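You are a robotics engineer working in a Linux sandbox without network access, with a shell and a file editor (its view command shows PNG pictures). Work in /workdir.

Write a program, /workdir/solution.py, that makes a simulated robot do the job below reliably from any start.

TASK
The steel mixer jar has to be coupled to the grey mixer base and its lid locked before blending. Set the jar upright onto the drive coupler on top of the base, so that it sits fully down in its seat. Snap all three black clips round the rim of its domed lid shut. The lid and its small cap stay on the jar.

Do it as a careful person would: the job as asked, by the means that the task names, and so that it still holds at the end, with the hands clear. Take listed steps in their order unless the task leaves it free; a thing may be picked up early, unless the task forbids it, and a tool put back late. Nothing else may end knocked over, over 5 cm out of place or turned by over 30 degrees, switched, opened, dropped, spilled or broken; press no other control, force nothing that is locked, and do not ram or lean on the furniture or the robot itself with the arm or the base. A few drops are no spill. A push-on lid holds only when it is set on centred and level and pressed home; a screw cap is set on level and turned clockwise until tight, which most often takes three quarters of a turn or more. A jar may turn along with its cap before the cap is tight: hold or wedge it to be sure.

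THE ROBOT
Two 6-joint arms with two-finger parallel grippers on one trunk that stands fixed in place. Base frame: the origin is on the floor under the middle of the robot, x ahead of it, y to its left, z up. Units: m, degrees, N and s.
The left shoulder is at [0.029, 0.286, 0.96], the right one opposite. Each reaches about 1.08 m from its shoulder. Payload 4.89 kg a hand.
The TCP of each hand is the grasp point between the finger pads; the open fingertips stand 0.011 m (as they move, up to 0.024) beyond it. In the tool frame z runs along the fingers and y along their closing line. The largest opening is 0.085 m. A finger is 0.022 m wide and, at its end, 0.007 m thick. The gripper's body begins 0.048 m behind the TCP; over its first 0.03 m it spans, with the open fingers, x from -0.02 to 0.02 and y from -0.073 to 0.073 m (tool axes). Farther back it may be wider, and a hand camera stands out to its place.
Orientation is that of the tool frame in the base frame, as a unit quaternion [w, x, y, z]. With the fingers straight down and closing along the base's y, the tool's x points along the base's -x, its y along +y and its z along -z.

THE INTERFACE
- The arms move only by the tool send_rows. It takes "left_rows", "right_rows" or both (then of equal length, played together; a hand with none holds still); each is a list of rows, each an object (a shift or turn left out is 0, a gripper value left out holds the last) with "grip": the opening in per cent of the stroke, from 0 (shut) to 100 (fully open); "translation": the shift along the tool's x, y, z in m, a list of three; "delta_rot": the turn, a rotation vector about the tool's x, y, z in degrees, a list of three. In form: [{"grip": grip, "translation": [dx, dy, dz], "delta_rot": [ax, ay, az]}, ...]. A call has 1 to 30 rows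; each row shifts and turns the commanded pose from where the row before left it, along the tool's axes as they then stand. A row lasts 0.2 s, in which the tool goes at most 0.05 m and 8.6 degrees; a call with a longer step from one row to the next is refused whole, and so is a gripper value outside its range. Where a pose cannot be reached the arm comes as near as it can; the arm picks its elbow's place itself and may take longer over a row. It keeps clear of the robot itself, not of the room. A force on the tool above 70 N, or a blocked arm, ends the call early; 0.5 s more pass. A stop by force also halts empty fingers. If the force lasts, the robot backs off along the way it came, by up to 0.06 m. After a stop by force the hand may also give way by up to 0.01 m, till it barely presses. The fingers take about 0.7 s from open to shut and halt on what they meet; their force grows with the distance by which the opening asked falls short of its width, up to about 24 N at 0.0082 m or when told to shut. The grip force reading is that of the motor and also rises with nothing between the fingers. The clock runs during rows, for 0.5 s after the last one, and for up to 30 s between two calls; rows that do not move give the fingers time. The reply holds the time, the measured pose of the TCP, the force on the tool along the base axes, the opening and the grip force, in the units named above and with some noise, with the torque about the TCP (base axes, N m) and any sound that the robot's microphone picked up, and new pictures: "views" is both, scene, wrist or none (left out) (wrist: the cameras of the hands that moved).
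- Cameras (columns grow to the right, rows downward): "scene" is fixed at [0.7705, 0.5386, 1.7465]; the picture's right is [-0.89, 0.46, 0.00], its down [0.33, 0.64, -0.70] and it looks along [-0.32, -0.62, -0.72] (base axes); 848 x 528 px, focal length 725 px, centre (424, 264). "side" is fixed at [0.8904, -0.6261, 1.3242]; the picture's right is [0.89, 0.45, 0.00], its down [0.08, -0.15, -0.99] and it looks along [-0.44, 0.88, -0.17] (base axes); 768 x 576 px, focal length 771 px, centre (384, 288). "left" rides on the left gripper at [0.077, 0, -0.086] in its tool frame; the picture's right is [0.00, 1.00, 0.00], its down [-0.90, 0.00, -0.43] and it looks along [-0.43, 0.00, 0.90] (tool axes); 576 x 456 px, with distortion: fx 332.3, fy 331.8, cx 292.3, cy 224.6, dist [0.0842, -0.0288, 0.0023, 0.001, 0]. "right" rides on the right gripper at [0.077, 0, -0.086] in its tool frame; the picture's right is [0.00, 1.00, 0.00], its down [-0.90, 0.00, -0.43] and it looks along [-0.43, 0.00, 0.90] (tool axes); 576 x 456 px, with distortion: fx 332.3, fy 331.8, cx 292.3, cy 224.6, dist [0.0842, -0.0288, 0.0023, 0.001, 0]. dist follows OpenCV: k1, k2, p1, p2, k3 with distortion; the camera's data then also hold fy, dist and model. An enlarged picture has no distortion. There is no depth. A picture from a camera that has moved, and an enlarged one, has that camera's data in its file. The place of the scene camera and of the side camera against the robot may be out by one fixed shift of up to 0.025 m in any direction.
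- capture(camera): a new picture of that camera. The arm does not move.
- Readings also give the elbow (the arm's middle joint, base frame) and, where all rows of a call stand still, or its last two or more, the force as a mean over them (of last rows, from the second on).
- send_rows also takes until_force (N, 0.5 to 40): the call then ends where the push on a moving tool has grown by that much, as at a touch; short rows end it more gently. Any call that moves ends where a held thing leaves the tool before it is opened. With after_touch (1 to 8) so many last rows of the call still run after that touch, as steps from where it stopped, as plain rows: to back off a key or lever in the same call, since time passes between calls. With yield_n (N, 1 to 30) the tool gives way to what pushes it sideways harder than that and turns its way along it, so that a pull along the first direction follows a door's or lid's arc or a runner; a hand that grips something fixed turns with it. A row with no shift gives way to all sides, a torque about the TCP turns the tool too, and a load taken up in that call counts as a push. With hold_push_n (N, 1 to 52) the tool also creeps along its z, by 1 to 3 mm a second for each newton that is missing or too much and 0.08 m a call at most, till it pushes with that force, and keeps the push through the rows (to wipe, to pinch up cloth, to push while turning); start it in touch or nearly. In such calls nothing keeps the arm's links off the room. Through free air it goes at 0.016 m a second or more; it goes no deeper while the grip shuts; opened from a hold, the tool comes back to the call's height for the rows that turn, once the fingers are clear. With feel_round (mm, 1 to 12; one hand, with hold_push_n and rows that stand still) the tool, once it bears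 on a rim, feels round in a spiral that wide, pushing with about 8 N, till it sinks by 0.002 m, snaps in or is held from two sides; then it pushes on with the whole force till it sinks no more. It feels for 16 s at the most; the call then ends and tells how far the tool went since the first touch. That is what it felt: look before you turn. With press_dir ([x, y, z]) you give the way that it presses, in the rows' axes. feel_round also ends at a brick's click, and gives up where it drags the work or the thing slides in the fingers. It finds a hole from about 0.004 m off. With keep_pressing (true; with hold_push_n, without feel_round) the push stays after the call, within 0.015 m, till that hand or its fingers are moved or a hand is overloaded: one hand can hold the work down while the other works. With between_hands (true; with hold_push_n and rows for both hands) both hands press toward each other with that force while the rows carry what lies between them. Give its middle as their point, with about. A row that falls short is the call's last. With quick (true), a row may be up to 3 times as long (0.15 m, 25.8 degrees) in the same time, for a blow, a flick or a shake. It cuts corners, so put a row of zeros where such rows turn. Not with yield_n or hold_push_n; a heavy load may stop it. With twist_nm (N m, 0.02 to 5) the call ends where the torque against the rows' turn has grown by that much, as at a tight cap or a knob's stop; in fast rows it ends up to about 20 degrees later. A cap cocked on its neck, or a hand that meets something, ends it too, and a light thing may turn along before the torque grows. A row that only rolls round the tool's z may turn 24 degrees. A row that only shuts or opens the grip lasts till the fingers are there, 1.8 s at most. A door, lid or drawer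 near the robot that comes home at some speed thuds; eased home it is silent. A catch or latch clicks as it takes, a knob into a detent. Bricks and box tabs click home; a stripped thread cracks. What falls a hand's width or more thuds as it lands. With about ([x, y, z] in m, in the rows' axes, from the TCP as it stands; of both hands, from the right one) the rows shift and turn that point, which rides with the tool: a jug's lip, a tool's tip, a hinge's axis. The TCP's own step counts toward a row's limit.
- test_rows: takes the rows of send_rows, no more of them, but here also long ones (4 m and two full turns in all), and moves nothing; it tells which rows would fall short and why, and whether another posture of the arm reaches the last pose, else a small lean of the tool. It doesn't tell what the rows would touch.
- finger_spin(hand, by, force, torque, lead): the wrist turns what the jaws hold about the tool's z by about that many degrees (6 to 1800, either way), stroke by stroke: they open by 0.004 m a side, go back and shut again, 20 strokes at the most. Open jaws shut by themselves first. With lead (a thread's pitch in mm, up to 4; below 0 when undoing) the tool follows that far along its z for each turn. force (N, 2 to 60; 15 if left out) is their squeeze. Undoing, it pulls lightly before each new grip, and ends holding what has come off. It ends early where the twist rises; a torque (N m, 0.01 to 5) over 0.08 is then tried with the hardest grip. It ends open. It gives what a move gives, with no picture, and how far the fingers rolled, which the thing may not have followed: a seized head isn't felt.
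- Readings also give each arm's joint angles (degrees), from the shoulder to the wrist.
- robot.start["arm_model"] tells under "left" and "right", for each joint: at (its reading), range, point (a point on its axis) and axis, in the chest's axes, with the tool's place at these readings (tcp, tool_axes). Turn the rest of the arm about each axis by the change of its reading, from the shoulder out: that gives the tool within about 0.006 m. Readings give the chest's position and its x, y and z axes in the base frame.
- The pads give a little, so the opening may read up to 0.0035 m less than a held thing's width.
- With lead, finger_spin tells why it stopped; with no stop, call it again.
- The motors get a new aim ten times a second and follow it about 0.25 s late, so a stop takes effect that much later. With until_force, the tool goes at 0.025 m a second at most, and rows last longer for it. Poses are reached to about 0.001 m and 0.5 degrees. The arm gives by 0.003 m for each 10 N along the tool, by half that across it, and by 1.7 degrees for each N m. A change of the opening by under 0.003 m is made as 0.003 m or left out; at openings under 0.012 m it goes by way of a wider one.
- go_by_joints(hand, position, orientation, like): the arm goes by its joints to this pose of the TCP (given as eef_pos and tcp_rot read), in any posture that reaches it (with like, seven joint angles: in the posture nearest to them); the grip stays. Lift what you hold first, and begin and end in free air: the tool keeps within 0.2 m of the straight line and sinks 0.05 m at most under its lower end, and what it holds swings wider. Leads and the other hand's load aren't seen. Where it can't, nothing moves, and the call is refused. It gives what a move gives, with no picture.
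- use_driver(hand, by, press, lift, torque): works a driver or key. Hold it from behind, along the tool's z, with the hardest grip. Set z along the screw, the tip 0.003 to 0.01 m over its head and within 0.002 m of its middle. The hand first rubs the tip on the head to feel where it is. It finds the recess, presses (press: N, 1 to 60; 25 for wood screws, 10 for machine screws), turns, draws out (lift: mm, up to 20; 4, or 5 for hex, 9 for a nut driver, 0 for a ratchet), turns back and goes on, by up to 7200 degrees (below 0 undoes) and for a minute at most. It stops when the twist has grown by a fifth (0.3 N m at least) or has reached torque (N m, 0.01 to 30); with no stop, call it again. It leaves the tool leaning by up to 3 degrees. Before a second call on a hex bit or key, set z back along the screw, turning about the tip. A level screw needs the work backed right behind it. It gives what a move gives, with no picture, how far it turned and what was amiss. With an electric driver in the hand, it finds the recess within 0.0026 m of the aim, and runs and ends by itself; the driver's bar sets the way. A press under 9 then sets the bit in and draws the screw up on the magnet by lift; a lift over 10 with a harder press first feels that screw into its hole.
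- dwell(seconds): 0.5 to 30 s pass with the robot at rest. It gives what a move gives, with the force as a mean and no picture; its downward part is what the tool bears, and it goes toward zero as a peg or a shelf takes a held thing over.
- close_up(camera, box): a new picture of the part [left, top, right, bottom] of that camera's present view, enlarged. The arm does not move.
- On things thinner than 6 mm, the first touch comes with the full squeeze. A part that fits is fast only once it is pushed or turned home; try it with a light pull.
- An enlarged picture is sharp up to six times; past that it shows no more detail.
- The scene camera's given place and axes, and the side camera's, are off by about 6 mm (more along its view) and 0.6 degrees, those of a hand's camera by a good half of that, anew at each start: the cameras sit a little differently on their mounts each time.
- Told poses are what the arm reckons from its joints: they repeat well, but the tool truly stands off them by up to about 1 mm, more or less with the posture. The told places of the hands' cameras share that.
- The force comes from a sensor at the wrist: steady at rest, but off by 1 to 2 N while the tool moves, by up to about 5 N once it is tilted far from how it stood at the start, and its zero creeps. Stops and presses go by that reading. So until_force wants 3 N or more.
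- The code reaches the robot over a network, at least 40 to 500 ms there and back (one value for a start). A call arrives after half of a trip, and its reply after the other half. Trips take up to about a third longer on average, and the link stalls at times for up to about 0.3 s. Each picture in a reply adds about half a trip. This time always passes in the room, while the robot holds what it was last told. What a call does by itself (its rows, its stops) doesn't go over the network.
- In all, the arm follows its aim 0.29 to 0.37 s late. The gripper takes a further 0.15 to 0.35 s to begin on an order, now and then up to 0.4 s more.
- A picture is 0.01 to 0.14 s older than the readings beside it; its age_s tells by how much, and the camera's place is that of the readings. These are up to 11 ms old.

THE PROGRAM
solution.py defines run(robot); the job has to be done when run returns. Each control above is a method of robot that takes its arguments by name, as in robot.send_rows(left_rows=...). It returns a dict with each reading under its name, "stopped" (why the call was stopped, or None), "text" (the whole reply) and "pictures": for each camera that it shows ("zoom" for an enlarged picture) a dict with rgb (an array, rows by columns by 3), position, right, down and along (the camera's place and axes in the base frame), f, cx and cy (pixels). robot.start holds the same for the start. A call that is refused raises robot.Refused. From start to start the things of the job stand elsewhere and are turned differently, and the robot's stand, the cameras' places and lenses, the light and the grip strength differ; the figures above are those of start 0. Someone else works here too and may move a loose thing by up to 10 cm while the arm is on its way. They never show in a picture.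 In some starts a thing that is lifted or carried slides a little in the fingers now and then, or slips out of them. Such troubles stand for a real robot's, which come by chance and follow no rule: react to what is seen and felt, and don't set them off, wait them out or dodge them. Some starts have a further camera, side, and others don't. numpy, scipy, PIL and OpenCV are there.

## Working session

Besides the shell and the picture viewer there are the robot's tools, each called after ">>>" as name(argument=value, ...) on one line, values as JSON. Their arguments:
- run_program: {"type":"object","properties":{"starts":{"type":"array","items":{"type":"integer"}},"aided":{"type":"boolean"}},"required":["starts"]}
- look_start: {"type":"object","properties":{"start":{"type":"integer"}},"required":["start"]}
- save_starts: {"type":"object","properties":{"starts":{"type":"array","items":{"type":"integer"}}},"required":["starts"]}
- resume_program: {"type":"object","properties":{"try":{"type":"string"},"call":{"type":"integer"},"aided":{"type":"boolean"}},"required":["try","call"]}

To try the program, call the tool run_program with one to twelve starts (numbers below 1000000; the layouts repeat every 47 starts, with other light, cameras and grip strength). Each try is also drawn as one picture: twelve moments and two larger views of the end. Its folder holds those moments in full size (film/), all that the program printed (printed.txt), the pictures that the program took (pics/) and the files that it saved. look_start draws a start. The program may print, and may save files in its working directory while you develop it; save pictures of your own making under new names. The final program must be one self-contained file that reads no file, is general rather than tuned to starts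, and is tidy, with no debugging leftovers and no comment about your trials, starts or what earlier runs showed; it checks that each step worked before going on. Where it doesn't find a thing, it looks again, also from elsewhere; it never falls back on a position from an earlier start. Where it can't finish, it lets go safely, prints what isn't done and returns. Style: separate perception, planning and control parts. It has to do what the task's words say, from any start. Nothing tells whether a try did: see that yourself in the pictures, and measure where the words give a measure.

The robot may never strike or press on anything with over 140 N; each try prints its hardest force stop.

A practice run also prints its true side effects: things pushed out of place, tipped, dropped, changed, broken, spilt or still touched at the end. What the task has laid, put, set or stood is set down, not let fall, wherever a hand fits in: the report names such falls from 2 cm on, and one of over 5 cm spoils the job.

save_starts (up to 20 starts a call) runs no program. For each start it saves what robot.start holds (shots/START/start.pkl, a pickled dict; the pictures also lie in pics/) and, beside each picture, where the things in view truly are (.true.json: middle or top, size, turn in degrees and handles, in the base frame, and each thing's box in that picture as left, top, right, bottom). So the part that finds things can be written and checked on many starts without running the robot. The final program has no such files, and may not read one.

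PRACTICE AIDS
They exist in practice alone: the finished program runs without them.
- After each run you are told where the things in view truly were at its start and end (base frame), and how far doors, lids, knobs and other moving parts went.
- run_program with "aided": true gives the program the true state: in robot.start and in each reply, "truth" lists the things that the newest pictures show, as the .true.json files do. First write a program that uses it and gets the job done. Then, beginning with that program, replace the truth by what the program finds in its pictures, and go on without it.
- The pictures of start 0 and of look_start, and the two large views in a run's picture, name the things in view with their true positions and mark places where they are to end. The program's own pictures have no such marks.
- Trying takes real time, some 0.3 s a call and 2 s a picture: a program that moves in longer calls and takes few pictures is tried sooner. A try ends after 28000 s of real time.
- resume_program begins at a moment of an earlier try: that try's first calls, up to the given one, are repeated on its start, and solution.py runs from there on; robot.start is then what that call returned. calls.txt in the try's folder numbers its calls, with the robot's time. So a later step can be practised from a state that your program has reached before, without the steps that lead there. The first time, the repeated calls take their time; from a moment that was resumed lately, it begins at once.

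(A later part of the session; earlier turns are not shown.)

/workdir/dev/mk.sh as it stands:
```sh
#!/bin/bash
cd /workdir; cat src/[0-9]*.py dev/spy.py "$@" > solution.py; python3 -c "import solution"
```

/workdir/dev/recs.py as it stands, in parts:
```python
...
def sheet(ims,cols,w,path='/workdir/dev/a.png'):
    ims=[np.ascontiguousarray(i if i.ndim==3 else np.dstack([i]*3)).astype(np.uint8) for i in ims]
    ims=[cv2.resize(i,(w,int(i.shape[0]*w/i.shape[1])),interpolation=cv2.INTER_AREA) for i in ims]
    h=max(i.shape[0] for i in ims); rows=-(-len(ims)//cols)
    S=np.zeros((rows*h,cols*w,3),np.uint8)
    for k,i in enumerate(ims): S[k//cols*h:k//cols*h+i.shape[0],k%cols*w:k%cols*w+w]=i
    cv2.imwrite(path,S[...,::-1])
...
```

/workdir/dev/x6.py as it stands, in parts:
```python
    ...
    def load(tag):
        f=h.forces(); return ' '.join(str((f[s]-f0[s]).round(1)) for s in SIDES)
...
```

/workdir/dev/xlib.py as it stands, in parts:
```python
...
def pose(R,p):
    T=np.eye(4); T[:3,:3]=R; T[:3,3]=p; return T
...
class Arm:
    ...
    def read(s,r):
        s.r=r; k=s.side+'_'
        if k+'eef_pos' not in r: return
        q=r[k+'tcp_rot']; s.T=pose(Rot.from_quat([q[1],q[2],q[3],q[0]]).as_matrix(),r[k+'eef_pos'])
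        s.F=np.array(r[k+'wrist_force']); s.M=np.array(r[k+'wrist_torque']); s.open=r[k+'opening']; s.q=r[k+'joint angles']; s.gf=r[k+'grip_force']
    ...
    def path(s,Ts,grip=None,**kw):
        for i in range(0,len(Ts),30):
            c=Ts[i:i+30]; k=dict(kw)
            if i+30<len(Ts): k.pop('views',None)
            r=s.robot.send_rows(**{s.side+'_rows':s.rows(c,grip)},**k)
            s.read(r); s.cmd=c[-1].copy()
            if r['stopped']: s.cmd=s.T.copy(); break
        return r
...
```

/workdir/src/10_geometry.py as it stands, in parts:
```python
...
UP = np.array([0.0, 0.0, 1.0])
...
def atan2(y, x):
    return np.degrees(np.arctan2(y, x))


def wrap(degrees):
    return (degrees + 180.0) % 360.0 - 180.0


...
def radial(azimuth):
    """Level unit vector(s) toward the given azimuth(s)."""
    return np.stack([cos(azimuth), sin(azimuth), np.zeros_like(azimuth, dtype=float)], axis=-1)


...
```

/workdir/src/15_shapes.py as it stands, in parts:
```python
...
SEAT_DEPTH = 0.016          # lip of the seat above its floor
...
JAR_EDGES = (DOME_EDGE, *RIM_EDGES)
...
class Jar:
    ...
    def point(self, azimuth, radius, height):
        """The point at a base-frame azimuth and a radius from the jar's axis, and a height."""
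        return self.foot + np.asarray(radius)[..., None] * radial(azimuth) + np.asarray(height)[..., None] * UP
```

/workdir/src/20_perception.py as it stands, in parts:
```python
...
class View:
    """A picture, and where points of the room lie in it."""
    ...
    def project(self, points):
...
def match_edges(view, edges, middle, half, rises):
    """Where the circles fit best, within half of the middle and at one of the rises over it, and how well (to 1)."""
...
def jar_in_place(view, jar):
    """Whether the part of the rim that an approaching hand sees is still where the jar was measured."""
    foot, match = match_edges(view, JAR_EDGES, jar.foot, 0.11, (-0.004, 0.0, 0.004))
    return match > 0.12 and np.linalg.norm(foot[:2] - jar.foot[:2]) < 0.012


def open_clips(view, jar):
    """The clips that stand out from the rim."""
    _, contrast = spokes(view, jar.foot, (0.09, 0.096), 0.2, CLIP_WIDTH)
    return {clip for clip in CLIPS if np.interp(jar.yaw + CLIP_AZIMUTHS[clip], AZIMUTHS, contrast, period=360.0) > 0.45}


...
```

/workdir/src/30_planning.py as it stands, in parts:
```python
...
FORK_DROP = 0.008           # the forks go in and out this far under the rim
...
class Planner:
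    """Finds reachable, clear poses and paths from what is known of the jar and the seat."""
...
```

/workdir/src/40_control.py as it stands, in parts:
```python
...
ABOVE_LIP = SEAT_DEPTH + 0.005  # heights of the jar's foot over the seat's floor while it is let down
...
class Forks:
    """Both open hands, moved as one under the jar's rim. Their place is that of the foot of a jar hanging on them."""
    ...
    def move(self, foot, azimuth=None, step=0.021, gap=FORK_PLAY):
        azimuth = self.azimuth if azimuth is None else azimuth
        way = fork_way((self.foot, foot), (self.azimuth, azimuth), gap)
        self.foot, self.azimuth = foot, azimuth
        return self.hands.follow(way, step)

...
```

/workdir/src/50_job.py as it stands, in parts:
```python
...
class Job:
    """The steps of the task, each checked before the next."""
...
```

>>> run_program(starts=[20,21,22,23,24,25,26,27,28,29])

```text
start 20: the program ran to its end; ended at 240 s after 82 calls; force stops 0; side effects: none; picture: runs/018_start20/film.png
truly, at the start (base frame, m): steel mixer jar middle [0.49, -0.063, 0.986], turned -82.0 degrees; mixer jar seat top [0.75, 0.1, 1.08], turned -90.0 degrees; lid clip middle [0.513, 0.029, 1.094], turned to 95.0 degrees (shut 0.0, open 95.0); lid clip middle [0.41, -0.067, 1.094], turned to 95.0 degrees (shut 0.0, open 95.0); lid clip middle [0.542, -0.106, 1.094], turned to 95.0 degrees (shut 0.0, open 95.0); small feed cap middle [0.488, -0.047, 1.165], turned -82.0 degrees; domed lid middle [0.488, -0.047, 1.111], turned -82.0 degrees; overload reset button middle [0.695, 0.039, 1.032], slid to -0.0 (shut 0.0, open 0.003); speed dial middle [0.662, 0.053, 0.97], turned to 0.0 degrees (shut 0.0, open 120.0); drive coupler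 middle [0.75, 0.1, 1.075], turned to -0.0 degrees (shut 0.0, open 360.0)
truly, at the end (base frame, m): steel mixer jar middle [0.765, 0.099, 1.166], turned -5.0 degrees; mixer jar seat top [0.75, 0.1, 1.08], turned -90.0 degrees; lid clip middle [0.68, 0.142, 1.259], turned to -0.0 degrees (shut 0.0, open 95.0); lid clip middle [0.751, 0.02, 1.259], turned to -0.0 degrees (shut 0.0, open 95.0); lid clip middle [0.819, 0.14, 1.259], turned to -0.0 degrees (shut 0.0, open 95.0)
truly, parts that move: lid clip turns from 0 (shut) to 95 (open) degrees: 95 at the start, 95 to 95 on the way, 95 at the end; lid clip turns from 0 (shut) to 95 (open) degrees: 95 at the start, 95 to 95 on the way, 95 at the end; lid clip turns from 0 (shut) to 95 (open) degrees: 95 at the start, 95 to 95 on the way, 95 at the end; overload reset button slides from 0 (shut) to 3 (open) mm: -0 at the start, -0 to -0 on the way, -0 at the end; speed dial turns from 0 (shut) to 120 (open) degrees: 0 at the start, 0 to 0 on the way, -0 at the end; drive coupler turns from 0 (shut) to 360 (open) degrees: -0 at the start, -0 to 11 on the way, 11 at the end; lid clip turns from 0 (shut) to 95 (open) degrees: 95 at the start, 95 to 95 on the way, 95 at the end; lid clip turns from 0 (shut) to 95 (open) degrees: 95 at the start, 95 to 95 on the way, 95 at the end
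spot_seat 0.65; spot_jar [491.1 -66.5 900. ] None; calibrate [ 750.   100.9 1080.9]; measure_jar 0.72 [488.  -46.2 899.9] -82.0; turn_jar right 65; measure_jar 0.66 [489.8 -44.5 900.4] -18.0; take_up 85.0 True 9.3; let_in True [0. 0.]; measure_jar 0.69 [ 750.   101.5 1080.6] -6.0; measure_jar 0.65 [ 750.1  101.8 1080.5] -5.5; open_clips set();

start 21: the program ran to its end; ended at 281 s after 100 calls; force stops 0; side effects: none; picture: runs/018_start21/film.png
truly, at the start (base frame, m): steel mixer jar middle [0.53, -0.25, 0.986], turned -163.0 degrees; mixer jar seat top [0.8, 0.15, 1.08], turned -90.0 degrees; lid clip middle [0.624, -0.258, 1.094], turned to 95.0 degrees (shut 0.0, open 95.0); lid clip middle [0.513, -0.171, 1.094], turned to 95.0 degrees (shut 0.0, open 95.0); lid clip middle [0.495, -0.308, 1.094], turned to 95.0 degrees (shut 0.0, open 95.0); small feed cap middle [0.545, -0.245, 1.165], turned -163.0 degrees; domed lid middle [0.545, -0.245, 1.111], turned -163.0 degrees; overload reset button middle [0.746, 0.089, 1.032], slid to -0.0 (shut 0.0, open 0.003); speed dial middle [0.712, 0.103, 0.97], turned to 0.0 degrees (shut 0.0, open 120.0)
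truly, at the end (base frame, m): steel mixer jar middle [0.784, 0.153, 1.166], turned 162.0 degrees; mixer jar seat top [0.8, 0.15, 1.08], turned -90.0 degrees; lid clip middle [0.857, 0.093, 1.259], turned to -0.0 degrees (shut 0.0, open 95.0); lid clip middle [0.815, 0.227, 1.259], turned to -0.0 degrees (shut 0.0, open 95.0); lid clip middle [0.722, 0.125, 1.259], turned to -0.0 degrees (shut 0.0, open 95.0)
truly, parts that move: lid clip turns from 0 (shut) to 95 (open) degrees: 95 at the start, 95 to 95 on the way, 95 at the end; lid clip turns from 0 (shut) to 95 (open) degrees: 95 at the start, 95 to 95 on the way, 95 at the end; lid clip turns from 0 (shut) to 95 (open) degrees: 95 at the start, 95 to 95 on the way, 95 at the end; overload reset button slides from 0 (shut) to 3 (open) mm: -0 at the start, -0 to -0 on the way, -0 at the end; speed dial turns from 0 (shut) to 120 (open) degrees: 0 at the start, 0 to 0 on the way, 0 at the end; drive coupler turns from 0 (shut) to 360 (open) degrees: -0 at the start, -0 to 2.8 on the way, 2.8 at the end; lid clip turns from 0 (shut) to 95 (open) degrees: 95 at the start, 95 to 95 on the way, 95 at the end; lid clip turns from 0 (shut) to 95 (open) degrees: 95 at the start, 95 to 95 on the way, 95 at the end
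spot_seat 0.64; spot_jar [ 524.2 -239.   900. ] None; calibrate [ 800.2  150.3 1081. ]; measure_jar 0.65 [ 545.1 -244.5  900.1] -164.0; jar_in_place NO 0.25 [-16.  -1.   4.]; turn_jar right -25; measure_jar 0.71 [ 545.4 -244.6  900.3] -164.0; turn_jar right -25; measure_jar 0.72 [ 545.6 -241.8  900.2] 171.5; take_up 105.0 True 9.8; let_in True [0. 0.]; measure_jar 0.70 [ 800.1  149.7 1080.8] 162.0; measure_jar 0.71 [ 799.7  148.8 1080.8] 162.0; open_clips set();

start 22: the program ran to its end; ended at 210 s after 77 calls; force stops 0; side effects: none; picture: runs/018_start22/film.png
truly, at the start (base frame, m): steel mixer jar middle [0.508, 0.072, 0.986], turned 8.0 degrees; mixer jar seat top [0.75, 0.15, 1.08], turned -90.0 degrees; lid clip middle [0.416, 0.094, 1.094], turned to 95.0 degrees (shut 0.0, open 95.0); lid clip middle [0.513, -0.008, 1.094], turned to 95.0 degrees (shut 0.0, open 95.0); lid clip middle [0.551, 0.125, 1.094], turned to 95.0 degrees (shut 0.0, open 95.0); small feed cap middle [0.492, 0.07, 1.165], turned 8.0 degrees; domed lid middle [0.492, 0.07, 1.111], turned 8.0 degrees
truly, at the end (base frame, m): steel mixer jar middle [0.765, 0.154, 1.166], turned 11.0 degrees; mixer jar seat top [0.75, 0.15, 1.08], turned -90.0 degrees; lid clip middle [0.671, 0.172, 1.259], turned to -0.0 degrees (shut 0.0, open 95.0); lid clip middle [0.773, 0.074, 1.259], turned to -0.0 degrees (shut 0.0, open 95.0); lid clip middle [0.806, 0.208, 1.259], turned to -0.0 degrees (shut 0.0, open 95.0)
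truly, parts that move: lid clip turns from 0 (shut) to 95 (open) degrees: 95 at the start, 95 to 95 on the way, 95 at the end; lid clip turns from 0 (shut) to 95 (open) degrees: 95 at the start, 95 to 95 on the way, 95 at the end; lid clip turns from 0 (shut) to 95 (open) degrees: 95 at the start, 95 to 95 on the way, 95 at the end; drive coupler turns from 0 (shut) to 360 (open) degrees: -0 at the start, -4.8 to -0 on the way, -4.4 at the end; overload reset button slides from 0 (shut) to 3 (open) mm: -0 at the start, -0 to -0 on the way, -0 at the end; speed dial turns from 0 (shut) to 120 (open) degrees: 0 at the start, 0 to 0 on the way, -0 at the end; lid clip turns from 0 (shut) to 95 (open) degrees: 95 at the start, 95 to 95 on the way, 95 at the end; lid clip turns from 0 (shut) to 95 (open) degrees: 95 at the start, 95 to 95 on the way, 95 at the end
spot_seat 0.70; spot_jar [485.5  73.5 900. ] None; calibrate [ 749.9  149.7 1080.6]; measure_jar 0.72 [491.6  70.  900.3] 8.0; take_up 92.5 True 9.9; missed -71; let_in True [-0.5  1.5]; measure_jar 0.69 [ 749.3  150.2 1080.7] 9.5; measure_jar 0.66 [ 749.1  150.3 1080.4] 10.0; open_clips set();

start 23: the program ran to its end; ended at 191 s after 81 calls; force stops 0; side effects: none; picture: runs/018_start23/film.png
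truly, at the start (base frame, m): steel mixer jar middle [0.493, -0.014, 0.986], turned 89.0 degrees; mixer jar seat top [0.75, 0.1, 1.08], turned -90.0 degrees; lid clip middle [0.457, -0.102, 1.094], turned to 95.0 degrees (shut 0.0, open 95.0); lid clip middle [0.573, -0.022, 1.094], turned to 95.0 degrees (shut 0.0, open 95.0); lid clip middle [0.448, 0.037, 1.094], turned to 95.0 degrees (shut 0.0, open 95.0); small feed cap middle [0.493, -0.03, 1.165], turned 89.0 degrees; domed lid middle [0.493, -0.03, 1.111], turned 89.0 degrees; overload reset button middle [0.695, 0.039, 1.032], slid to -0.0 (shut 0.0, open 0.003); peeled garlic clove middle [0.647, -0.176, 0.912], turned -167.0 degrees; peeled garlic clove middle [0.653, -0.198, 0.912], turned -104.0 degrees; ramekin middle [0.655, -0.295, 0.923], turned -90.0 degrees; peeled garlic clove middle [0.668, -0.201, 0.913], turned -41.0 degrees; speed dial middle [0.662, 0.053, 0.97], turned to 0.0 degrees (shut 0.0, open 120.0); peeled garlic clove middle [0.662, -0.163, 0.913], turned 144.0 degrees; drive coupler middle [0.75, 0.1, 1.075], turned to -0.0 degrees (shut 0.0, open 360.0); dip dish middle [0.665, -0.185, 0.913], turned -90.0 degrees
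truly, at the end (base frame, m): steel mixer jar middle [0.762, 0.109, 1.166], turned 37.0 degrees; lid clip middle [0.67, 0.084, 1.259], turned to -0.0 degrees (shut 0.0, open 95.0); lid clip middle [0.804, 0.041, 1.259], turned to -0.0 degrees (shut 0.0, open 95.0); lid clip middle [0.775, 0.175, 1.259], turned to -0.0 degrees (shut 0.0, open 95.0)
truly, parts that move: lid clip turns from 0 (shut) to 95 (open) degrees: 95 at the start, 95 to 95 on the way, 95 at the end; lid clip turns from 0 (shut) to 95 (open) degrees: 95 at the start, 95 to 95 on the way, 95 at the end; lid clip turns from 0 (shut) to 95 (open) degrees: 95 at the start, 95 to 95 on the way, 95 at the end; overload reset button slides from 0 (shut) to 3 (open) mm: -0 at the start, -0 to -0 on the way, -0 at the end; speed dial turns from 0 (shut) to 120 (open) degrees: 0 at the start, 0 to 0 on the way, -0 at the end; drive coupler turns from 0 (shut) to 360 (open) degrees: -0 at the start, -0.1 to 4.2 on the way, -0.1 at the end; top drawer slides from 0 (shut) to 475 (open) mm: 0 at the start, 0 to 0 on the way, 0 at the end; lid clip turns from 0 (shut) to 95 (open) degrees: 95 at the start, 95 to 95 on the way, 95 at the end
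spot_seat 0.65; spot_jar [501.3 -37.2 900. ] None; calibrate [ 749.7  100.5 1080.4]; measure_jar 0.71 [492.4 -29.5 900.2] 89.0; turn_jar left -45; measure_jar 0.70 [492.7 -30.2 900.5] 44.5; take_up 105.0 True 10.5; let_in True [0. 0.]; measure_jar 0.70 [ 749.5   99.8 1080.3] 37.0; measure_jar 0.71 [ 748.9   99.1 1080.2] 37.0; open_clips set();

start 24: the program ran to its end; ended at 193 s after 68 calls; force stops 0; side effects: none; picture: runs/018_start24/film.png
truly, at the start (base frame, m): steel mixer jar middle [0.442, 0.039, 0.986], turned 27.0 degrees; mixer jar seat top [0.7, 0.1, 1.08], turned -90.0 degrees; lid clip middle [0.348, 0.031, 1.094], turned to 95.0 degrees (shut 0.0, open 95.0); lid clip middle [0.472, -0.035, 1.094], turned to 95.0 degrees (shut 0.0, open 95.0); lid clip middle [0.466, 0.102, 1.094], turned to 95.0 degrees (shut 0.0, open 95.0); small feed cap middle [0.428, 0.032, 1.165], turned 27.0 degrees; domed lid middle [0.428, 0.032, 1.111], turned 27.0 degrees; overload reset button middle [0.645, 0.039, 1.032], slid to -0.0 (shut 0.0, open 0.003)
truly, at the end (base frame, m): steel mixer jar middle [0.713, 0.108, 1.166], turned 26.0 degrees; mixer jar seat top [0.7, 0.1, 1.08], turned -90.0 degrees; lid clip middle [0.618, 0.101, 1.259], turned to -0.0 degrees (shut 0.0, open 95.0); lid clip middle [0.742, 0.034, 1.259], turned to -0.0 degrees (shut 0.0, open 95.0); lid clip middle [0.738, 0.172, 1.259], turned to -0.0 degrees (shut 0.0, open 95.0)
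truly, parts that move: lid clip turns from 0 (shut) to 95 (open) degrees: 95 at the start, 95 to 95 on the way, 95 at the end; lid clip turns from 0 (shut) to 95 (open) degrees: 95 at the start, 95 to 95 on the way, 95 at the end; lid clip turns from 0 (shut) to 95 (open) degrees: 95 at the start, 95 to 95 on the way, 95 at the end; overload reset button slides from 0 (shut) to 3 (open) mm: -0 at the start, -0 to -0 on the way, -0 at the end; drive coupler turns from 0 (shut) to 360 (open) degrees: -0 at the start, -4 to -0 on the way, -1.2 at the end; speed dial turns from 0 (shut) to 120 (open) degrees: 0 at the start, 0 to 0 on the way, -0 at the end; lid clip turns from 0 (shut) to 95 (open) degrees: 95 at the start, 95 to 95 on the way, 95 at the end; lid clip turns from 0 (shut) to 95 (open) degrees: 95 at the start, 95 to 95 on the way, 95 at the end
spot_seat 0.71; spot_jar [439.5  34.4 900. ] None; calibrate [ 700.2  100.1 1082.3]; measure_jar 0.65 [428.5  32.  900.9] 27.0; take_up 95.0 True 10.8; let_in True [0. 0.]; measure_jar 0.67 [ 699.1   99.9 1081.3] 26.5; measure_jar 0.67 [ 698.7  101.2 1081.2] 26.0; open_clips set();

start 25: the program ran to its end; ended at 184 s after 74 calls; force stops 0; side effects: none; picture: runs/018_start25/film.png
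truly, at the start (base frame, m): steel mixer jar middle [0.447, 0.003, 0.986], turned -173.0 degrees; mixer jar seat top [0.75, 0.2, 1.08], turned -90.0 degrees; lid clip middle [0.539, -0.021, 1.094], turned to 95.0 degrees (shut 0.0, open 95.0); lid clip middle [0.444, 0.083, 1.094], turned to 95.0 degrees (shut 0.0, open 95.0); lid clip middle [0.403, -0.048, 1.094], turned to 95.0 degrees (shut 0.0, open 95.0); small feed cap middle [0.463, 0.005, 1.165], turned -173.0 degrees; domed lid middle [0.463, 0.005, 1.111], turned -173.0 degrees; overload reset button middle [0.695, 0.139, 1.032], slid to -0.0 (shut 0.0, open 0.003); drive coupler middle [0.75, 0.2, 1.075], turned to -0.0 degrees (shut 0.0, open 360.0); speed dial middle [0.662, 0.153, 0.97], turned to 0.0 degrees (shut 0.0, open 120.0); ramekin middle [0.655, -0.195, 0.923], turned -90.0 degrees; peeled garlic clove middle [0.653, -0.097, 0.912], turned -104.0 degrees; peeled garlic clove middle [0.647, -0.076, 0.912], turned -167.0 degrees; peeled garlic clove middle [0.668, -0.101, 0.913], turned -41.0 degrees; lemon juice jug middle [0.665, -0.355, 0.94], turned 110.0 degrees; mixer grinder middle [0.75, 0.2, 0.998], turned -90.0 degrees
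truly, at the end (base frame, m): steel mixer jar middle [0.734, 0.204, 1.166], turned 164.0 degrees; mixer jar seat top [0.75, 0.2, 1.08], turned -90.0 degrees; lid clip middle [0.809, 0.146, 1.259], turned to -0.0 degrees (shut 0.0, open 95.0); lid clip middle [0.762, 0.279, 1.259], turned to -0.0 degrees (shut 0.0, open 95.0); lid clip middle [0.673, 0.174, 1.259], turned to -0.0 degrees (shut 0.0, open 95.0)
truly, parts that move: lid clip turns from 0 (shut) to 95 (open) degrees: 95 at the start, 95 to 95 on the way, 95 at the end; lid clip turns from 0 (shut) to 95 (open) degrees: 95 at the start, 95 to 95 on the way, 95 at the end; lid clip turns from 0 (shut) to 95 (open) degrees: 95 at the start, 95 to 95 on the way, 95 at the end; overload reset button slides from 0 (shut) to 3 (open) mm: -0 at the start, -0 to -0 on the way, -0 at the end; drive coupler turns from 0 (shut) to 360 (open) degrees: -0 at the start, -0 to 13.8 on the way, 13.8 at the end; speed dial turns from 0 (shut) to 120 (open) degrees: 0 at the start, 0 to 0 on the way, 0 at the end; lid clip turns from 0 (shut) to 95 (open) degrees: 95 at the start, 95 to 95 on the way, 95 at the end; lid clip turns from 0 (shut) to 95 (open) degrees: 95 at the start, 95 to 95 on the way, 95 at the end
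spot_seat 0.71; spot_jar [473.   11.5 900. ] None; calibrate [ 749.6  199.5 1081.3]; measure_jar 0.63 [462.4   4.3 901. ] -172.5; take_up 107.5 True 9.7; missed -50; let_in True [-1.   1.5]; measure_jar 0.65 [ 749.5  198.8 1081.5] 164.5; measure_jar 0.62 [ 748.8  199.3 1080.8] 164.5; open_clips set();

start 26: the program ran to its end; ended at 243 s after 96 calls; force stops 0; side effects: none; picture: runs/018_start26/film.png
truly, at the start (base frame, m): steel mixer jar middle [0.398, -0.011, 0.986], turned 128.0 degrees; mixer jar seat top [0.7, 0.2, 1.08], turned -90.0 degrees; lid clip middle [0.425, -0.101, 1.094], turned to 95.0 degrees (shut 0.0, open 95.0); lid clip middle [0.465, 0.033, 1.094], turned to 95.0 degrees (shut 0.0, open 95.0); lid clip middle [0.331, 0.001, 1.094], turned to 95.0 degrees (shut 0.0, open 95.0); small feed cap middle [0.408, -0.023, 1.165], turned 128.0 degrees; domed lid middle [0.408, -0.023, 1.111], turned 128.0 degrees; overload reset button middle [0.646, 0.139, 1.032], slid to -0.0 (shut 0.0, open 0.003); speed dial middle [0.612, 0.153, 0.97], turned to 0.0 degrees (shut 0.0, open 120.0); drive coupler middle [0.7, 0.2, 1.075], turned to -0.0 degrees (shut 0.0, open 360.0); ramekin middle [0.605, -0.195, 0.923], turned -90.0 degrees; lemon juice jug middle [0.615, -0.355, 0.94], turned 110.0 degrees; oil bottle cap middle [0.72, -0.465, 1.113], turned -80.0 degrees; peeled garlic clove middle [0.603, -0.098, 0.912], turned -104.0 degrees; peeled garlic clove middle [0.597, -0.076, 0.912], turned -167.0 degrees; peeled garlic clove middle [0.618, -0.101, 0.913], turned -41.0 degrees
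truly, at the end (base frame, m): steel mixer jar middle [0.685, 0.203, 1.166], turned 162.0 degrees; mixer jar seat top [0.7, 0.2, 1.08], turned -90.0 degrees; lid clip middle [0.757, 0.142, 1.259], turned to -0.0 degrees (shut 0.0, open 95.0); lid clip middle [0.716, 0.277, 1.259], turned to -0.0 degrees (shut 0.0, open 95.0); lid clip middle [0.623, 0.176, 1.259], turned to 0.0 degrees (shut 0.0, open 95.0)
truly, parts that move: lid clip turns from 0 (shut) to 95 (open) degrees: 95 at the start, 95 to 95 on the way, 95 at the end; lid clip turns from 0 (shut) to 95 (open) degrees: 95 at the start, 95 to 95 on the way, 95 at the end; lid clip turns from 0 (shut) to 95 (open) degrees: 95 at the start, 95 to 95 on the way, 95 at the end; overload reset button slides from 0 (shut) to 3 (open) mm: -0 at the start, -0 to -0 on the way, -0 at the end; speed dial turns from 0 (shut) to 120 (open) degrees: 0 at the start, 0 to 0 on the way, 0 at the end; drive coupler turns from 0 (shut) to 360 (open) degrees: -0 at the start, -2 to 0.9 on the way, 0.8 at the end; top drawer slides from 0 (shut) to 475 (open) mm: 0 at the start, 0 to 0 on the way, 0 at the end; lid clip turns from 0 (shut) to 95 (open) degrees: 95 at the start, 95 to 95 on the way, 95 at the end
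spot_seat 0.71; spot_jar [416.5  -5.2 900. ] None; calibrate [ 700.1  199.3 1079.6]; measure_jar 0.67 [407.7 -23.7 899.7] 128.0; jar_in_place NO 0.19 [-22.  27.   4.]; turn_jar left 35; measure_jar 0.69 [407.3 -23.7 899.8] 128.5; turn_jar left 35; measure_jar 0.67 [405.7 -25.9 899.3] 162.5; take_up 95.0 True 9.9; missed 46; let_in True [-1.5 -1.5]; measure_jar 0.66 [ 699.3  198.5 1079.4] 162.0; measure_jar 0.66 [ 699.9  197.3 1079.5] 161.5; open_clips set();

start 27: the program ran to its end; ended at 242 s after 93 calls; force stops 0; side effects: none; picture: runs/018_start27/film.png
truly, at the start (base frame, m): steel mixer jar middle [0.544, -0.006, 0.986], turned -102.0 degrees; mixer jar seat top [0.8, 0.15, 1.08], turned -90.0 degrees; lid clip middle [0.596, 0.073, 1.094], turned to 95.0 degrees (shut 0.0, open 95.0); lid clip middle [0.467, 0.017, 1.094], turned to 95.0 degrees (shut 0.0, open 95.0); lid clip middle [0.578, -0.064, 1.094], turned to 95.0 degrees (shut 0.0, open 95.0); small feed cap middle [0.547, 0.01, 1.165], turned -102.0 degrees; domed lid middle [0.547, 0.01, 1.111], turned -102.0 degrees; overload reset button middle [0.746, 0.089, 1.032], slid to -0.0 (shut 0.0, open 0.003); drive coupler middle [0.8, 0.15, 1.075], turned to -0.0 degrees (shut 0.0, open 360.0); speed dial middle [0.712, 0.103, 0.97], turned to 0.0 degrees (shut 0.0, open 120.0)
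truly, at the end (base frame, m): steel mixer jar middle [0.785, 0.153, 1.166], turned 161.0 degrees; mixer jar seat top [0.8, 0.15, 1.08], turned -90.0 degrees; lid clip middle [0.857, 0.091, 1.259], turned to -0.0 degrees (shut 0.0, open 95.0); lid clip middle [0.817, 0.226, 1.259], turned to -0.0 degrees (shut 0.0, open 95.0); lid clip middle [0.722, 0.126, 1.259], turned to -0.0 degrees (shut 0.0, open 95.0)
truly, parts that move: lid clip turns from 0 (shut) to 95 (open) degrees: 95 at the start, 95 to 95 on the way, 95 at the end; lid clip turns from 0 (shut) to 95 (open) degrees: 95 at the start, 95 to 95 on the way, 95 at the end; lid clip turns from 0 (shut) to 95 (open) degrees: 95 at the start, 95 to 95 on the way, 95 at the end; overload reset button slides from 0 (shut) to 3 (open) mm: -0 at the start, -0 to -0 on the way, -0 at the end; drive coupler turns from 0 (shut) to 360 (open) degrees: -0 at the start, -0 to 17.2 on the way, 16.7 at the end; speed dial turns from 0 (shut) to 120 (open) degrees: 0 at the start, 0 to 0 on the way, 0 at the end; lid clip turns from 0 (shut) to 95 (open) degrees: 95 at the start, 95 to 95 on the way, 95 at the end; lid clip turns from 0 (shut) to 95 (open) degrees: 95 at the start, 95 to 95 on the way, 95 at the end
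spot_seat 0.66; spot_jar [549.6  35.1 900. ] None; calibrate [ 800.3  149.8 1079.9]; measure_jar 0.65 [546.7  10.  899.8] -102.0; measure_jar 0.72 [546.9   9.6 899.6] -102.0; turn_jar right -90; measure_jar 0.72 [547.8   8.8 899.6] 168.5; take_up 102.5 True 9.8; missed 75; let_in True [-0.5 -2. ]; measure_jar 0.69 [ 801.   147.6 1079.4] 161.0; measure_jar 0.71 [ 800.8  147.3 1079.8] 161.0; open_clips set();

start 28: the program ran to its end; ended at 232 s after 84 calls; force stops 0; side effects: none; picture: runs/018_start28/film.png
truly, at the start (base frame, m): steel mixer jar middle [0.517, -0.103, 0.986], turned 73.0 degrees; mixer jar seat top [0.8, 0.1, 1.08], turned -90.0 degrees; lid clip middle [0.457, -0.177, 1.094], turned to 95.0 degrees (shut 0.0, open 95.0); lid clip middle [0.591, -0.132, 1.094], turned to 95.0 degrees (shut 0.0, open 95.0); lid clip middle [0.488, -0.042, 1.094], turned to 95.0 degrees (shut 0.0, open 95.0); small feed cap middle [0.512, -0.118, 1.165], turned 73.0 degrees; domed lid middle [0.512, -0.118, 1.111], turned 73.0 degrees
truly, at the end (base frame, m): steel mixer jar middle [0.812, 0.11, 1.166], turned 37.0 degrees; lid clip middle [0.72, 0.086, 1.259], turned to 0.0 degrees (shut 0.0, open 95.0); lid clip middle [0.854, 0.042, 1.259], turned to -0.0 degrees (shut 0.0, open 95.0); lid clip middle [0.826, 0.177, 1.259], turned to -0.0 degrees (shut 0.0, open 95.0)
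truly, parts that move: lid clip turns from 0 (shut) to 95 (open) degrees: 95 at the start, 95 to 95 on the way, 95 at the end; lid clip turns from 0 (shut) to 95 (open) degrees: 95 at the start, 95 to 95 on the way, 95 at the end; lid clip turns from 0 (shut) to 95 (open) degrees: 95 at the start, 95 to 95 on the way, 95 at the end; drive coupler turns from 0 (shut) to 360 (open) degrees: -0 at the start, -0 to 2.9 on the way, 2.9 at the end; overload reset button slides from 0 (shut) to 3 (open) mm: -0 at the start, -0 to -0 on the way, -0 at the end; speed dial turns from 0 (shut) to 120 (open) degrees: 0 at the start, 0 to 0 on the way, 0 at the end; lid clip turns from 0 (shut) to 95 (open) degrees: 95 at the start, 95 to 95 on the way, 95 at the end; lid clip turns from 0 (shut) to 95 (open) degrees: 95 at the start, 95 to 95 on the way, 95 at the end
spot_seat 0.69; spot_jar [ 509.6 -112.3  900. ] None; calibrate [ 800.1   99.8 1080. ]; measure_jar 0.69 [ 511.7 -117.8  899.5] 73.5; turn_jar left -30; measure_jar 0.63 [ 512.1 -118.1  899.5] 44.5; take_up 105.0 True 10.0; let_in True [0. 0.]; measure_jar 0.68 [ 800.8   99.  1079.6] 37.0; measure_jar 0.69 [ 800.1  100.7 1079.8] 37.0; open_clips set();

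start 29: the program ran to its end; ended at 200 s after 80 calls; force stops 0; side effects: none; picture: runs/018_start29/film.png
truly, at the start (base frame, m): steel mixer jar middle [0.453, -0.05, 0.986], turned 60.0 degrees; mixer jar seat top [0.75, 0.15, 1.08], turned -90.0 degrees; lid clip middle [0.378, -0.109, 1.094], turned to 95.0 degrees (shut 0.0, open 95.0); lid clip middle [0.518, -0.096, 1.094], turned to 95.0 degrees (shut 0.0, open 95.0); lid clip middle [0.439, 0.016, 1.094], turned to 95.0 degrees (shut 0.0, open 95.0); small feed cap middle [0.445, -0.064, 1.165], turned 60.0 degrees; domed lid middle [0.445, -0.064, 1.111], turned 60.0 degrees; overload reset button middle [0.696, 0.089, 1.032], slid to -0.0 (shut 0.0, open 0.003); speed dial middle [0.662, 0.103, 0.97], turned to 0.0 degrees (shut 0.0, open 120.0); drive coupler middle [0.75, 0.15, 1.075], turned to -0.0 degrees (shut 0.0, open 360.0)
truly, at the end (base frame, m): steel mixer jar middle [0.762, 0.161, 1.166], turned 35.0 degrees; mixer jar seat top [0.75, 0.15, 1.08], turned -90.0 degrees; lid clip middle [0.67, 0.138, 1.259], turned to -0.0 degrees (shut 0.0, open 95.0); lid clip middle [0.803, 0.092, 1.259], turned to -0.0 degrees (shut 0.0, open 95.0); lid clip middle [0.776, 0.227, 1.259], turned to -0.0 degrees (shut 0.0, open 95.0)
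truly, parts that move: lid clip turns from 0 (shut) to 95 (open) degrees: 95 at the start, 95 to 95 on the way, 95 at the end; lid clip turns from 0 (shut) to 95 (open) degrees: 95 at the start, 95 to 95 on the way, 95 at the end; lid clip turns from 0 (shut) to 95 (open) degrees: 95 at the start, 95 to 95 on the way, 95 at the end; overload reset button slides from 0 (shut) to 3 (open) mm: -0 at the start, -0 to -0 on the way, -0 at the end; speed dial turns from 0 (shut) to 120 (open) degrees: 0 at the start, 0 to 0 on the way, -0 at the end; drive coupler turns from 0 (shut) to 360 (open) degrees: -0 at the start, -0 to 4.5 on the way, 4.5 at the end; lid clip turns from 0 (shut) to 95 (open) degrees: 95 at the start, 95 to 95 on the way, 95 at the end; lid clip turns from 0 (shut) to 95 (open) degrees: 95 at the start, 95 to 95 on the way, 95 at the end
spot_seat 0.65; spot_jar [439.6 -61.1 900. ] None; calibrate [ 750.3  150.8 1079.6]; measure_jar 0.64 [445.2 -63.2 899.2] 60.0; turn_jar left -20; measure_jar 0.65 [445.6 -62.8 899.4] 41.0; take_up 102.5 True 10.0; let_in True [0. 0.]; measure_jar 0.70 [ 751.   150.1 1079.1] 36.0; measure_jar 0.69 [ 749.9  151.9 1078.8] 36.0; open_clips set();
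```

```bash
cd /workdir/dev; cat > t20.py <<'E'
from recs import *
ims=[]
allp=[]
for d in sorted(glob.glob('/workdir/runs/01[4-9]*')):
    if not os.path.exists(d+'/rec.pkl'): continue
    R=[r for r in pickle.load(open(d+'/rec.pkl','rb')) if r['tag']=='place']
    for r in R:
        v=View(r['picture'],r['pose']); j=Jar(*r['jar'])
        pinch=v.pose[2,2]<-0.55 and v.place[2]>j.foot[2]+0.2
        allp.append((os.path.basename(d),r))
        ok=jar_in_place(v,j)
        f,m=match_edges(v,JAR_EDGES,j.foot,0.11,(-0.004,0,0.004))
        f2,m2=match_edges(v,JAR_EDGES,j.foot,0.01,(-0.004,0,0.004))
        print(os.path.basename(d),ok,'cam',((v.place-j.foot)*1000).round(),'along',v.pose[:3,2].round(2),'%.2f'%m,((f-j.foot)*1000).round(),'%.2f'%m2,((f2-j.foot)*1000).round()) if (not ok or m<0.22) else None
        if not ok:
            im=np.array(r['picture']['rgb']).copy()
            for rad,h,_ in JAR_EDGES:
                for p in v.project(j.point(np.arange(0,360,6.),np.full(60,rad),np.full(60,h))): cv2.circle(im,(int(p[0]),int(p[1])),1,(255,0,0),-1)
            ims.append(im)
print(len(allp))
pickle.dump(allp,open('place.pkl','wb'))
sheet(ims,3,576)
E
python3 t20.py
```

```text
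014_start2 True cam [ 23.  89. 300.] along [ 0.    0.01 -1.  ] 0.21 [-1.  2.  4.] 0.21 [-1.  2.  4.]
014_start4 True cam [-72. 220. 235.] along [ 0.24 -0.73 -0.64] 0.16 [ 1. -2.  0.] 0.16 [ 1. -2.  0.]
015_start7 False cam [-72. 221. 236.] along [ 0.24 -0.73 -0.63] 0.14 [ 11. -10.  -4.] 0.13 [ 0. -3.  0.]
015_start9 True cam [ -11. -213.  257.] along [ 0.03  0.65 -0.76] 0.13 [-2.  8. -4.] 0.13 [-2.  8. -4.]
016_start11 True cam [-102.  228.  275.] along [ 0.32 -0.71 -0.64] 0.17 [-10.   4.   4.] 0.17 [ 0. -1.  0.]
016_start12 True cam [-22. 250. 275.] along [ 0.07 -0.77 -0.63] 0.17 [ 1. -6. -4.] 0.17 [ 1. -6. -4.]
017_start15 False cam [-109. -223.  271.] along [ 0.34  0.69 -0.64] 0.22 [-13. -22.   4.] 0.18 [2. 2. 0.]
017_start16 True cam [-18. 244. 271.] along [ 0.05 -0.77 -0.64] 0.17 [ 0. -7. -4.] 0.17 [ 0. -7. -4.]
017_start18 True cam [-94. 225. 265.] along [ 0.29 -0.71 -0.64] 0.18 [ 4. -2. -4.] 0.18 [ 4. -2. -4.]
018_start20 True cam [  34. -246.  271.] along [-0.11  0.76 -0.64] 0.21 [-4.  1.  0.] 0.21 [-4.  1.  0.]
018_start21 False cam [-240.  -67.  271.] along [ 0.74  0.21 -0.64] 0.25 [-16.  -1.   4.] 0.21 [-3.  7. -4.]
018_start26 False cam [-151.  192.  266.] along [ 0.47 -0.61 -0.64] 0.19 [-22.  27.   4.] 0.18 [ 2. -2. -4.]
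018_start27 True cam [ -51. -243.  271.] along [ 0.16  0.76 -0.64] 0.18 [-3. -6.  4.] 0.18 [-3. -6.  4.]
018_start28 True cam [ 69. 237. 270.] along [-0.22 -0.74 -0.64] 0.17 [-2. -4. -4.] 0.17 [-2. -4. -4.]
126
```

View /workdir/dev/a.png

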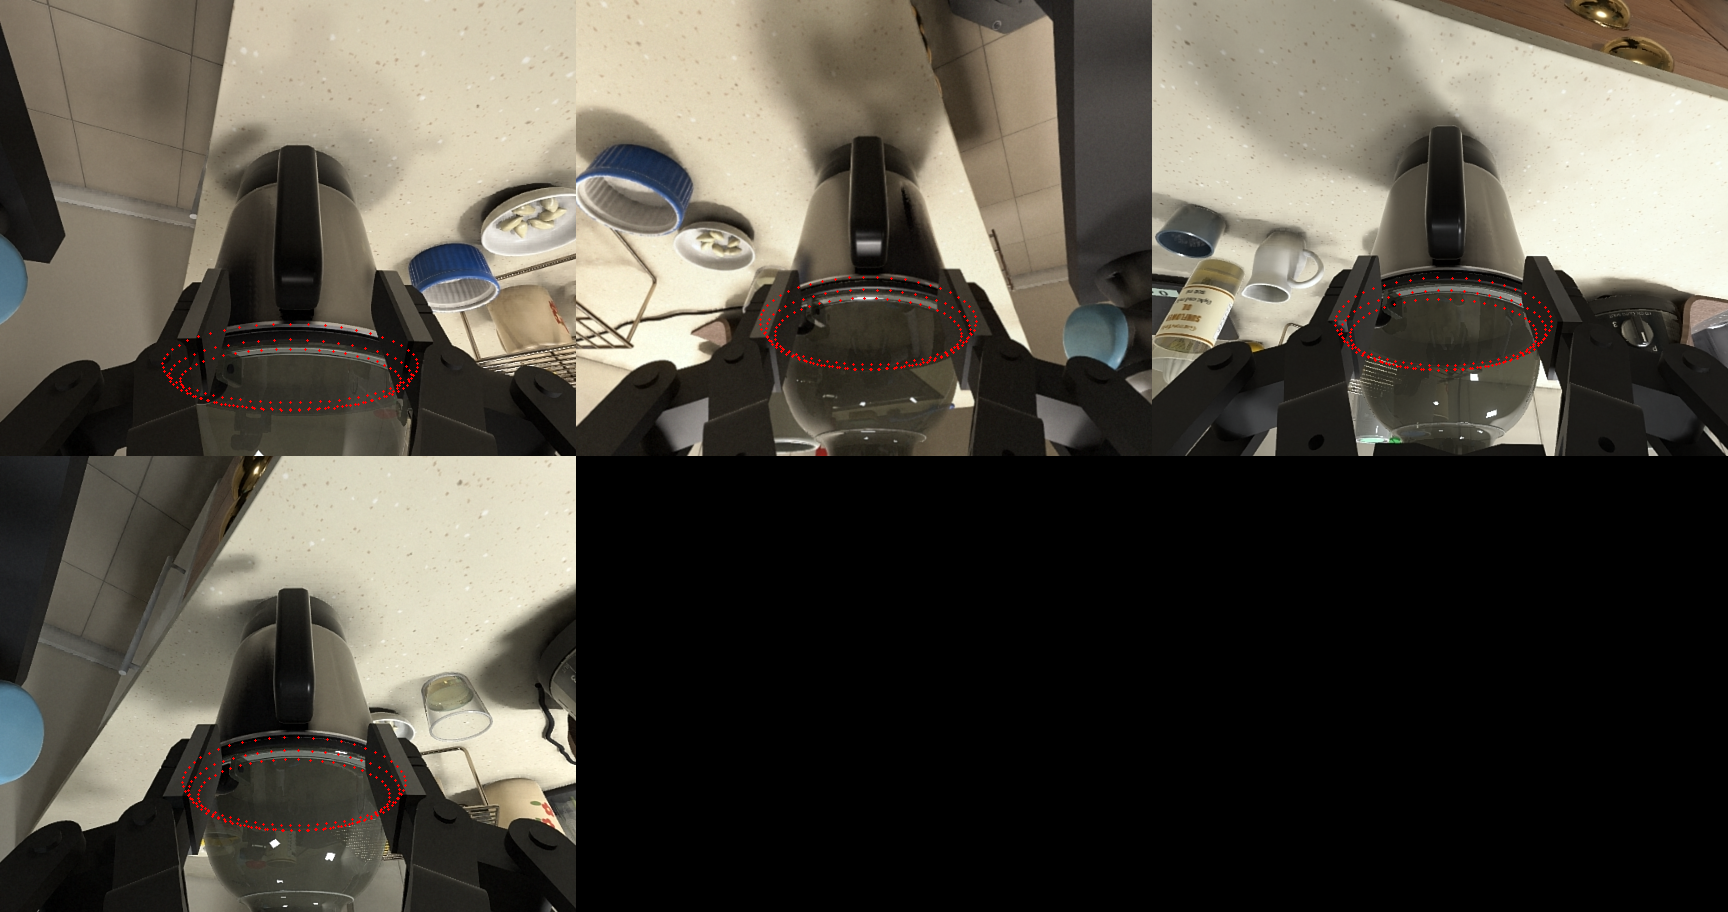

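```bash
cd /workdir/dev; cat > t21.py <<'E'
from recs import *
allp=pickle.load(open('place.pkl','rb'))
rng=np.random.default_rng(0)
rows=[]
for n,r in allp:
    v=View(r['picture'],r['pose']); j=Jar(*r['jar'])
    d=v.place-j.foot; out=abs(wrap(atan2(d[1],d[0])-j.yaw))<12
    kind='pinch_out' if out and np.hypot(*d[:2])>0.15 else 'pinch_in' if v.pose[2,2]<-0.9 else 'fork'
    for k in range(9):
        s=0 if k==0 else rng.uniform(0.015,0.1); sh=s*radial(rng.uniform(0,360))
        f0=j.foot+sh
        f,m=match_edges(v,JAR_EDGES,f0,0.11,(-0.004,0,0.004))
        f2,m2=match_edges(v,JAR_EDGES,f0,0.009,(-0.004,0,0.004))
        rows.append((kind,s,m,np.linalg.norm((f-f0)[:2]),m2))
pickle.dump(rows,open('placerows.pkl','wb'))
E
time python3 t21.py; cat > t22.py <<'E'
import pickle,numpy as np
rows=pickle.load(open('placerows.pkl','rb'))
for kind in ('pinch_out','pinch_in','fork'):
    X=np.array([r[1:] for r in rows if r[0]==kind]); z=X[:,0]==0
    print(kind,z.sum(),'local min',np.sort(X[z,3])[:5].round(2),'ratio',np.sort(X[z,3]/X[z,1])[:5].round(2))
    for name,ok in (('old',(X[:,1]>0.12)&(X[:,2]<0.012)),*[(q,(X[:,3]>0.12)&(X[:,3]>q*X[:,1])) for q in (0.7,0.75,0.8,0.85)]):
        print('  ',name,'false alarms',(~ok[z]).sum(),'missed',ok[~z].sum(),'of',(~z).sum(),(X[~z&ok,0]*1000).round())
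E
python3 t22.py
```

```text
pinch_out 26 local min [0.13 0.13 0.16 0.17 0.17] ratio [0.82 0.87 0.94 0.96 0.97]
   old false alarms 4 missed 1 of 208 [18.]
   0.7 false alarms 0 missed 8 of 208 [16. 30. 31. 15. 16. 19. 18. 22.]
   0.75 false alarms 0 missed 5 of 208 [15. 16. 19. 18. 22.]
   0.8 false alarms 0 missed 5 of 208 [15. 16. 19. 18. 22.]
   0.85 false alarms 1 missed 2 of 208 [16. 18.]
pinch_in 10 local min [0.21 0.26 0.28 0.28 0.3 ] ratio [1. 1. 1. 1. 1.]
   old false alarms 0 missed 0 of 80 []
   0.7 false alarms 0 missed 0 of 80 []
   0.75 false alarms 0 missed 0 of 80 []
   0.8 false alarms 0 missed 0 of 80 []
   0.85 false alarms 0 missed 0 of 80 []
fork 90 local min [0.23 0.23 0.24 0.24 0.24] ratio [0.97 0.97 1.   1.   1.  ]
   old false alarms 0 missed 3 of 720 [15. 16. 16.]
   0.7 false alarms 0 missed 8 of 720 [15. 21. 16. 17. 16. 16. 15. 18.]
   0.75 false alarms 0 missed 5 of 720 [15. 21. 16. 16. 18.]
   0.8 false alarms 0 missed 5 of 720 [15. 21. 16. 16. 18.]
   0.85 false alarms 0 missed 3 of 720 [15. 21. 16.]
real	5m31.510s
user	4m10.100s
sys	0m40.805s
```

```bash
cd /workdir; python3 - <<'E'
p='src/20_perception.py'; s=open(p).read()
old=s[s.index("    foot, match = match_edges(view, JAR_EDGES, jar.foot, 0.11"):s.index("\n\ndef open_clips")]
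new='''    here, about = (match_edges(view, JAR_EDGES, jar.foot, half, (-0.004, 0.0, 0.004))[1] for half in (0.009, 0.11))
    return here > max(0.11, 0.75 * about)
'''
s=s.replace(old,new).replace('''"""Whether the part of the rim that an approaching hand sees is still where the jar was measured."""''','''"""Whether the part of the rim that an approaching hand sees fits where the jar was as well as anywhere about."""''')
open(p,'w').write(s)
E
awk 'length>120{print FILENAME": "FNR}' src/*.py
cat > dev/faults.py <<'E'

def _arm(fault):
    print('FAULT',fault,end='; ')
    kind=fault[0]
    if kind=='jar':      # the n-th good measurement is off by a shift
        _,n,dx,dy=fault; f=Job.find_jar; c=[0]
        def g(s):
            j=f(s); c[0]+=1
            if c[0]==n:
                j=s.plan.jar=Jar(j.foot+[dx,dy,0],j.yaw); print('BIASED',end='; ')
            return j
        Job.find_jar=g
    if kind=='seat':
        _,dx,dy=fault; f=Forks.let_in; c=[0]
        def g(s,seat,tw):
            c[0]+=1
            return f(s,seat+([dx,dy,0] if c[0]==1 else 0),tw)
        Forks.let_in=g
    if kind=='click':
        f=Job.press_clip; c=[0]
        def g(s,jar,clip,depth):
            c[0]+=1
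            return f(s,jar,clip,fault[1] if c[0] in (1,3) else depth)
        Job.press_clip=g
    if kind=='nojar':
        globals()['spot_jar']=lambda *a:None
    if kind=='noscene':
        f=Job.surveys
        def g(s):
            it=f(s); next(it); next(it); yield from it
        Job.surveys=g
    if kind=='lip':      # leave the jar standing on the lip
        f=Forks.let_in; c=[0]
        def g(s,seat,tw):
            c[0]+=1
            if c[0]>1: return f(s,seat,tw)
            spot=seat+[fault[1],fault[2],0]
            s.move(spot+ABOVE_LIP*UP,step=0.005); s.move(spot+(SEAT_DEPTH-FORK_DROP)*UP,step=0.002); return True
        Forks.let_in=g
    if kind=='yaw':      # ignore the clips' reach in the first carry
        f=Job.move_jar; c=[0]
        def g(s,jar):
            c[0]+=1
            if c[0]==1:
                w=s.plan.workable; s.plan.workable=np.ones_like(w)
                try: return f(s,jar)
                finally: s.plan.workable=w
            return f(s,jar)
        Job.move_jar=g
        fp=Planner.press_clip
        def h(s,jar,clip,depth=0.0):
            return fp(s,jar,clip,depth) if c[0]>1 else None
        Planner.press_clip=h
_run2=run
def run(robot):
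    p=np.concatenate([robot.start['left_eef_pos'],robot.start['right_eef_pos']])
    k=min(TABLE,key=lambda k:np.linalg.norm(p-TABLE[k]))
    if k in FAULTS: _arm(FAULTS[k])
    _run2(robot)
E
python3 - <<'E'
import pickle
T={}
for k in range(30):
    s=pickle.load(open(f'/workdir/shots/{k}/start.pkl','rb')); T[k]=[round(float(x),4) for x in [*s['left_eef_pos'],*s['right_eef_pos']]]
open('/workdir/dev/table.py','w').write('\nTABLE=%r\n'%T)
print(len({tuple(v) for v in T.values()}))
E
cat > dev/f1.py <<'E'

FAULTS={22:('jar',1,0.05,-0.04),24:('jar',1,0.0,0.011),25:('jar',1,0.011,0.0),29:('jar',1,-0.009,0.006),23:('seat',0.02,0.015),28:('click',-0.008)}
E
bash dev/mk.sh dev/table.py dev/f1.py dev/faults.py
```

```text
30
```

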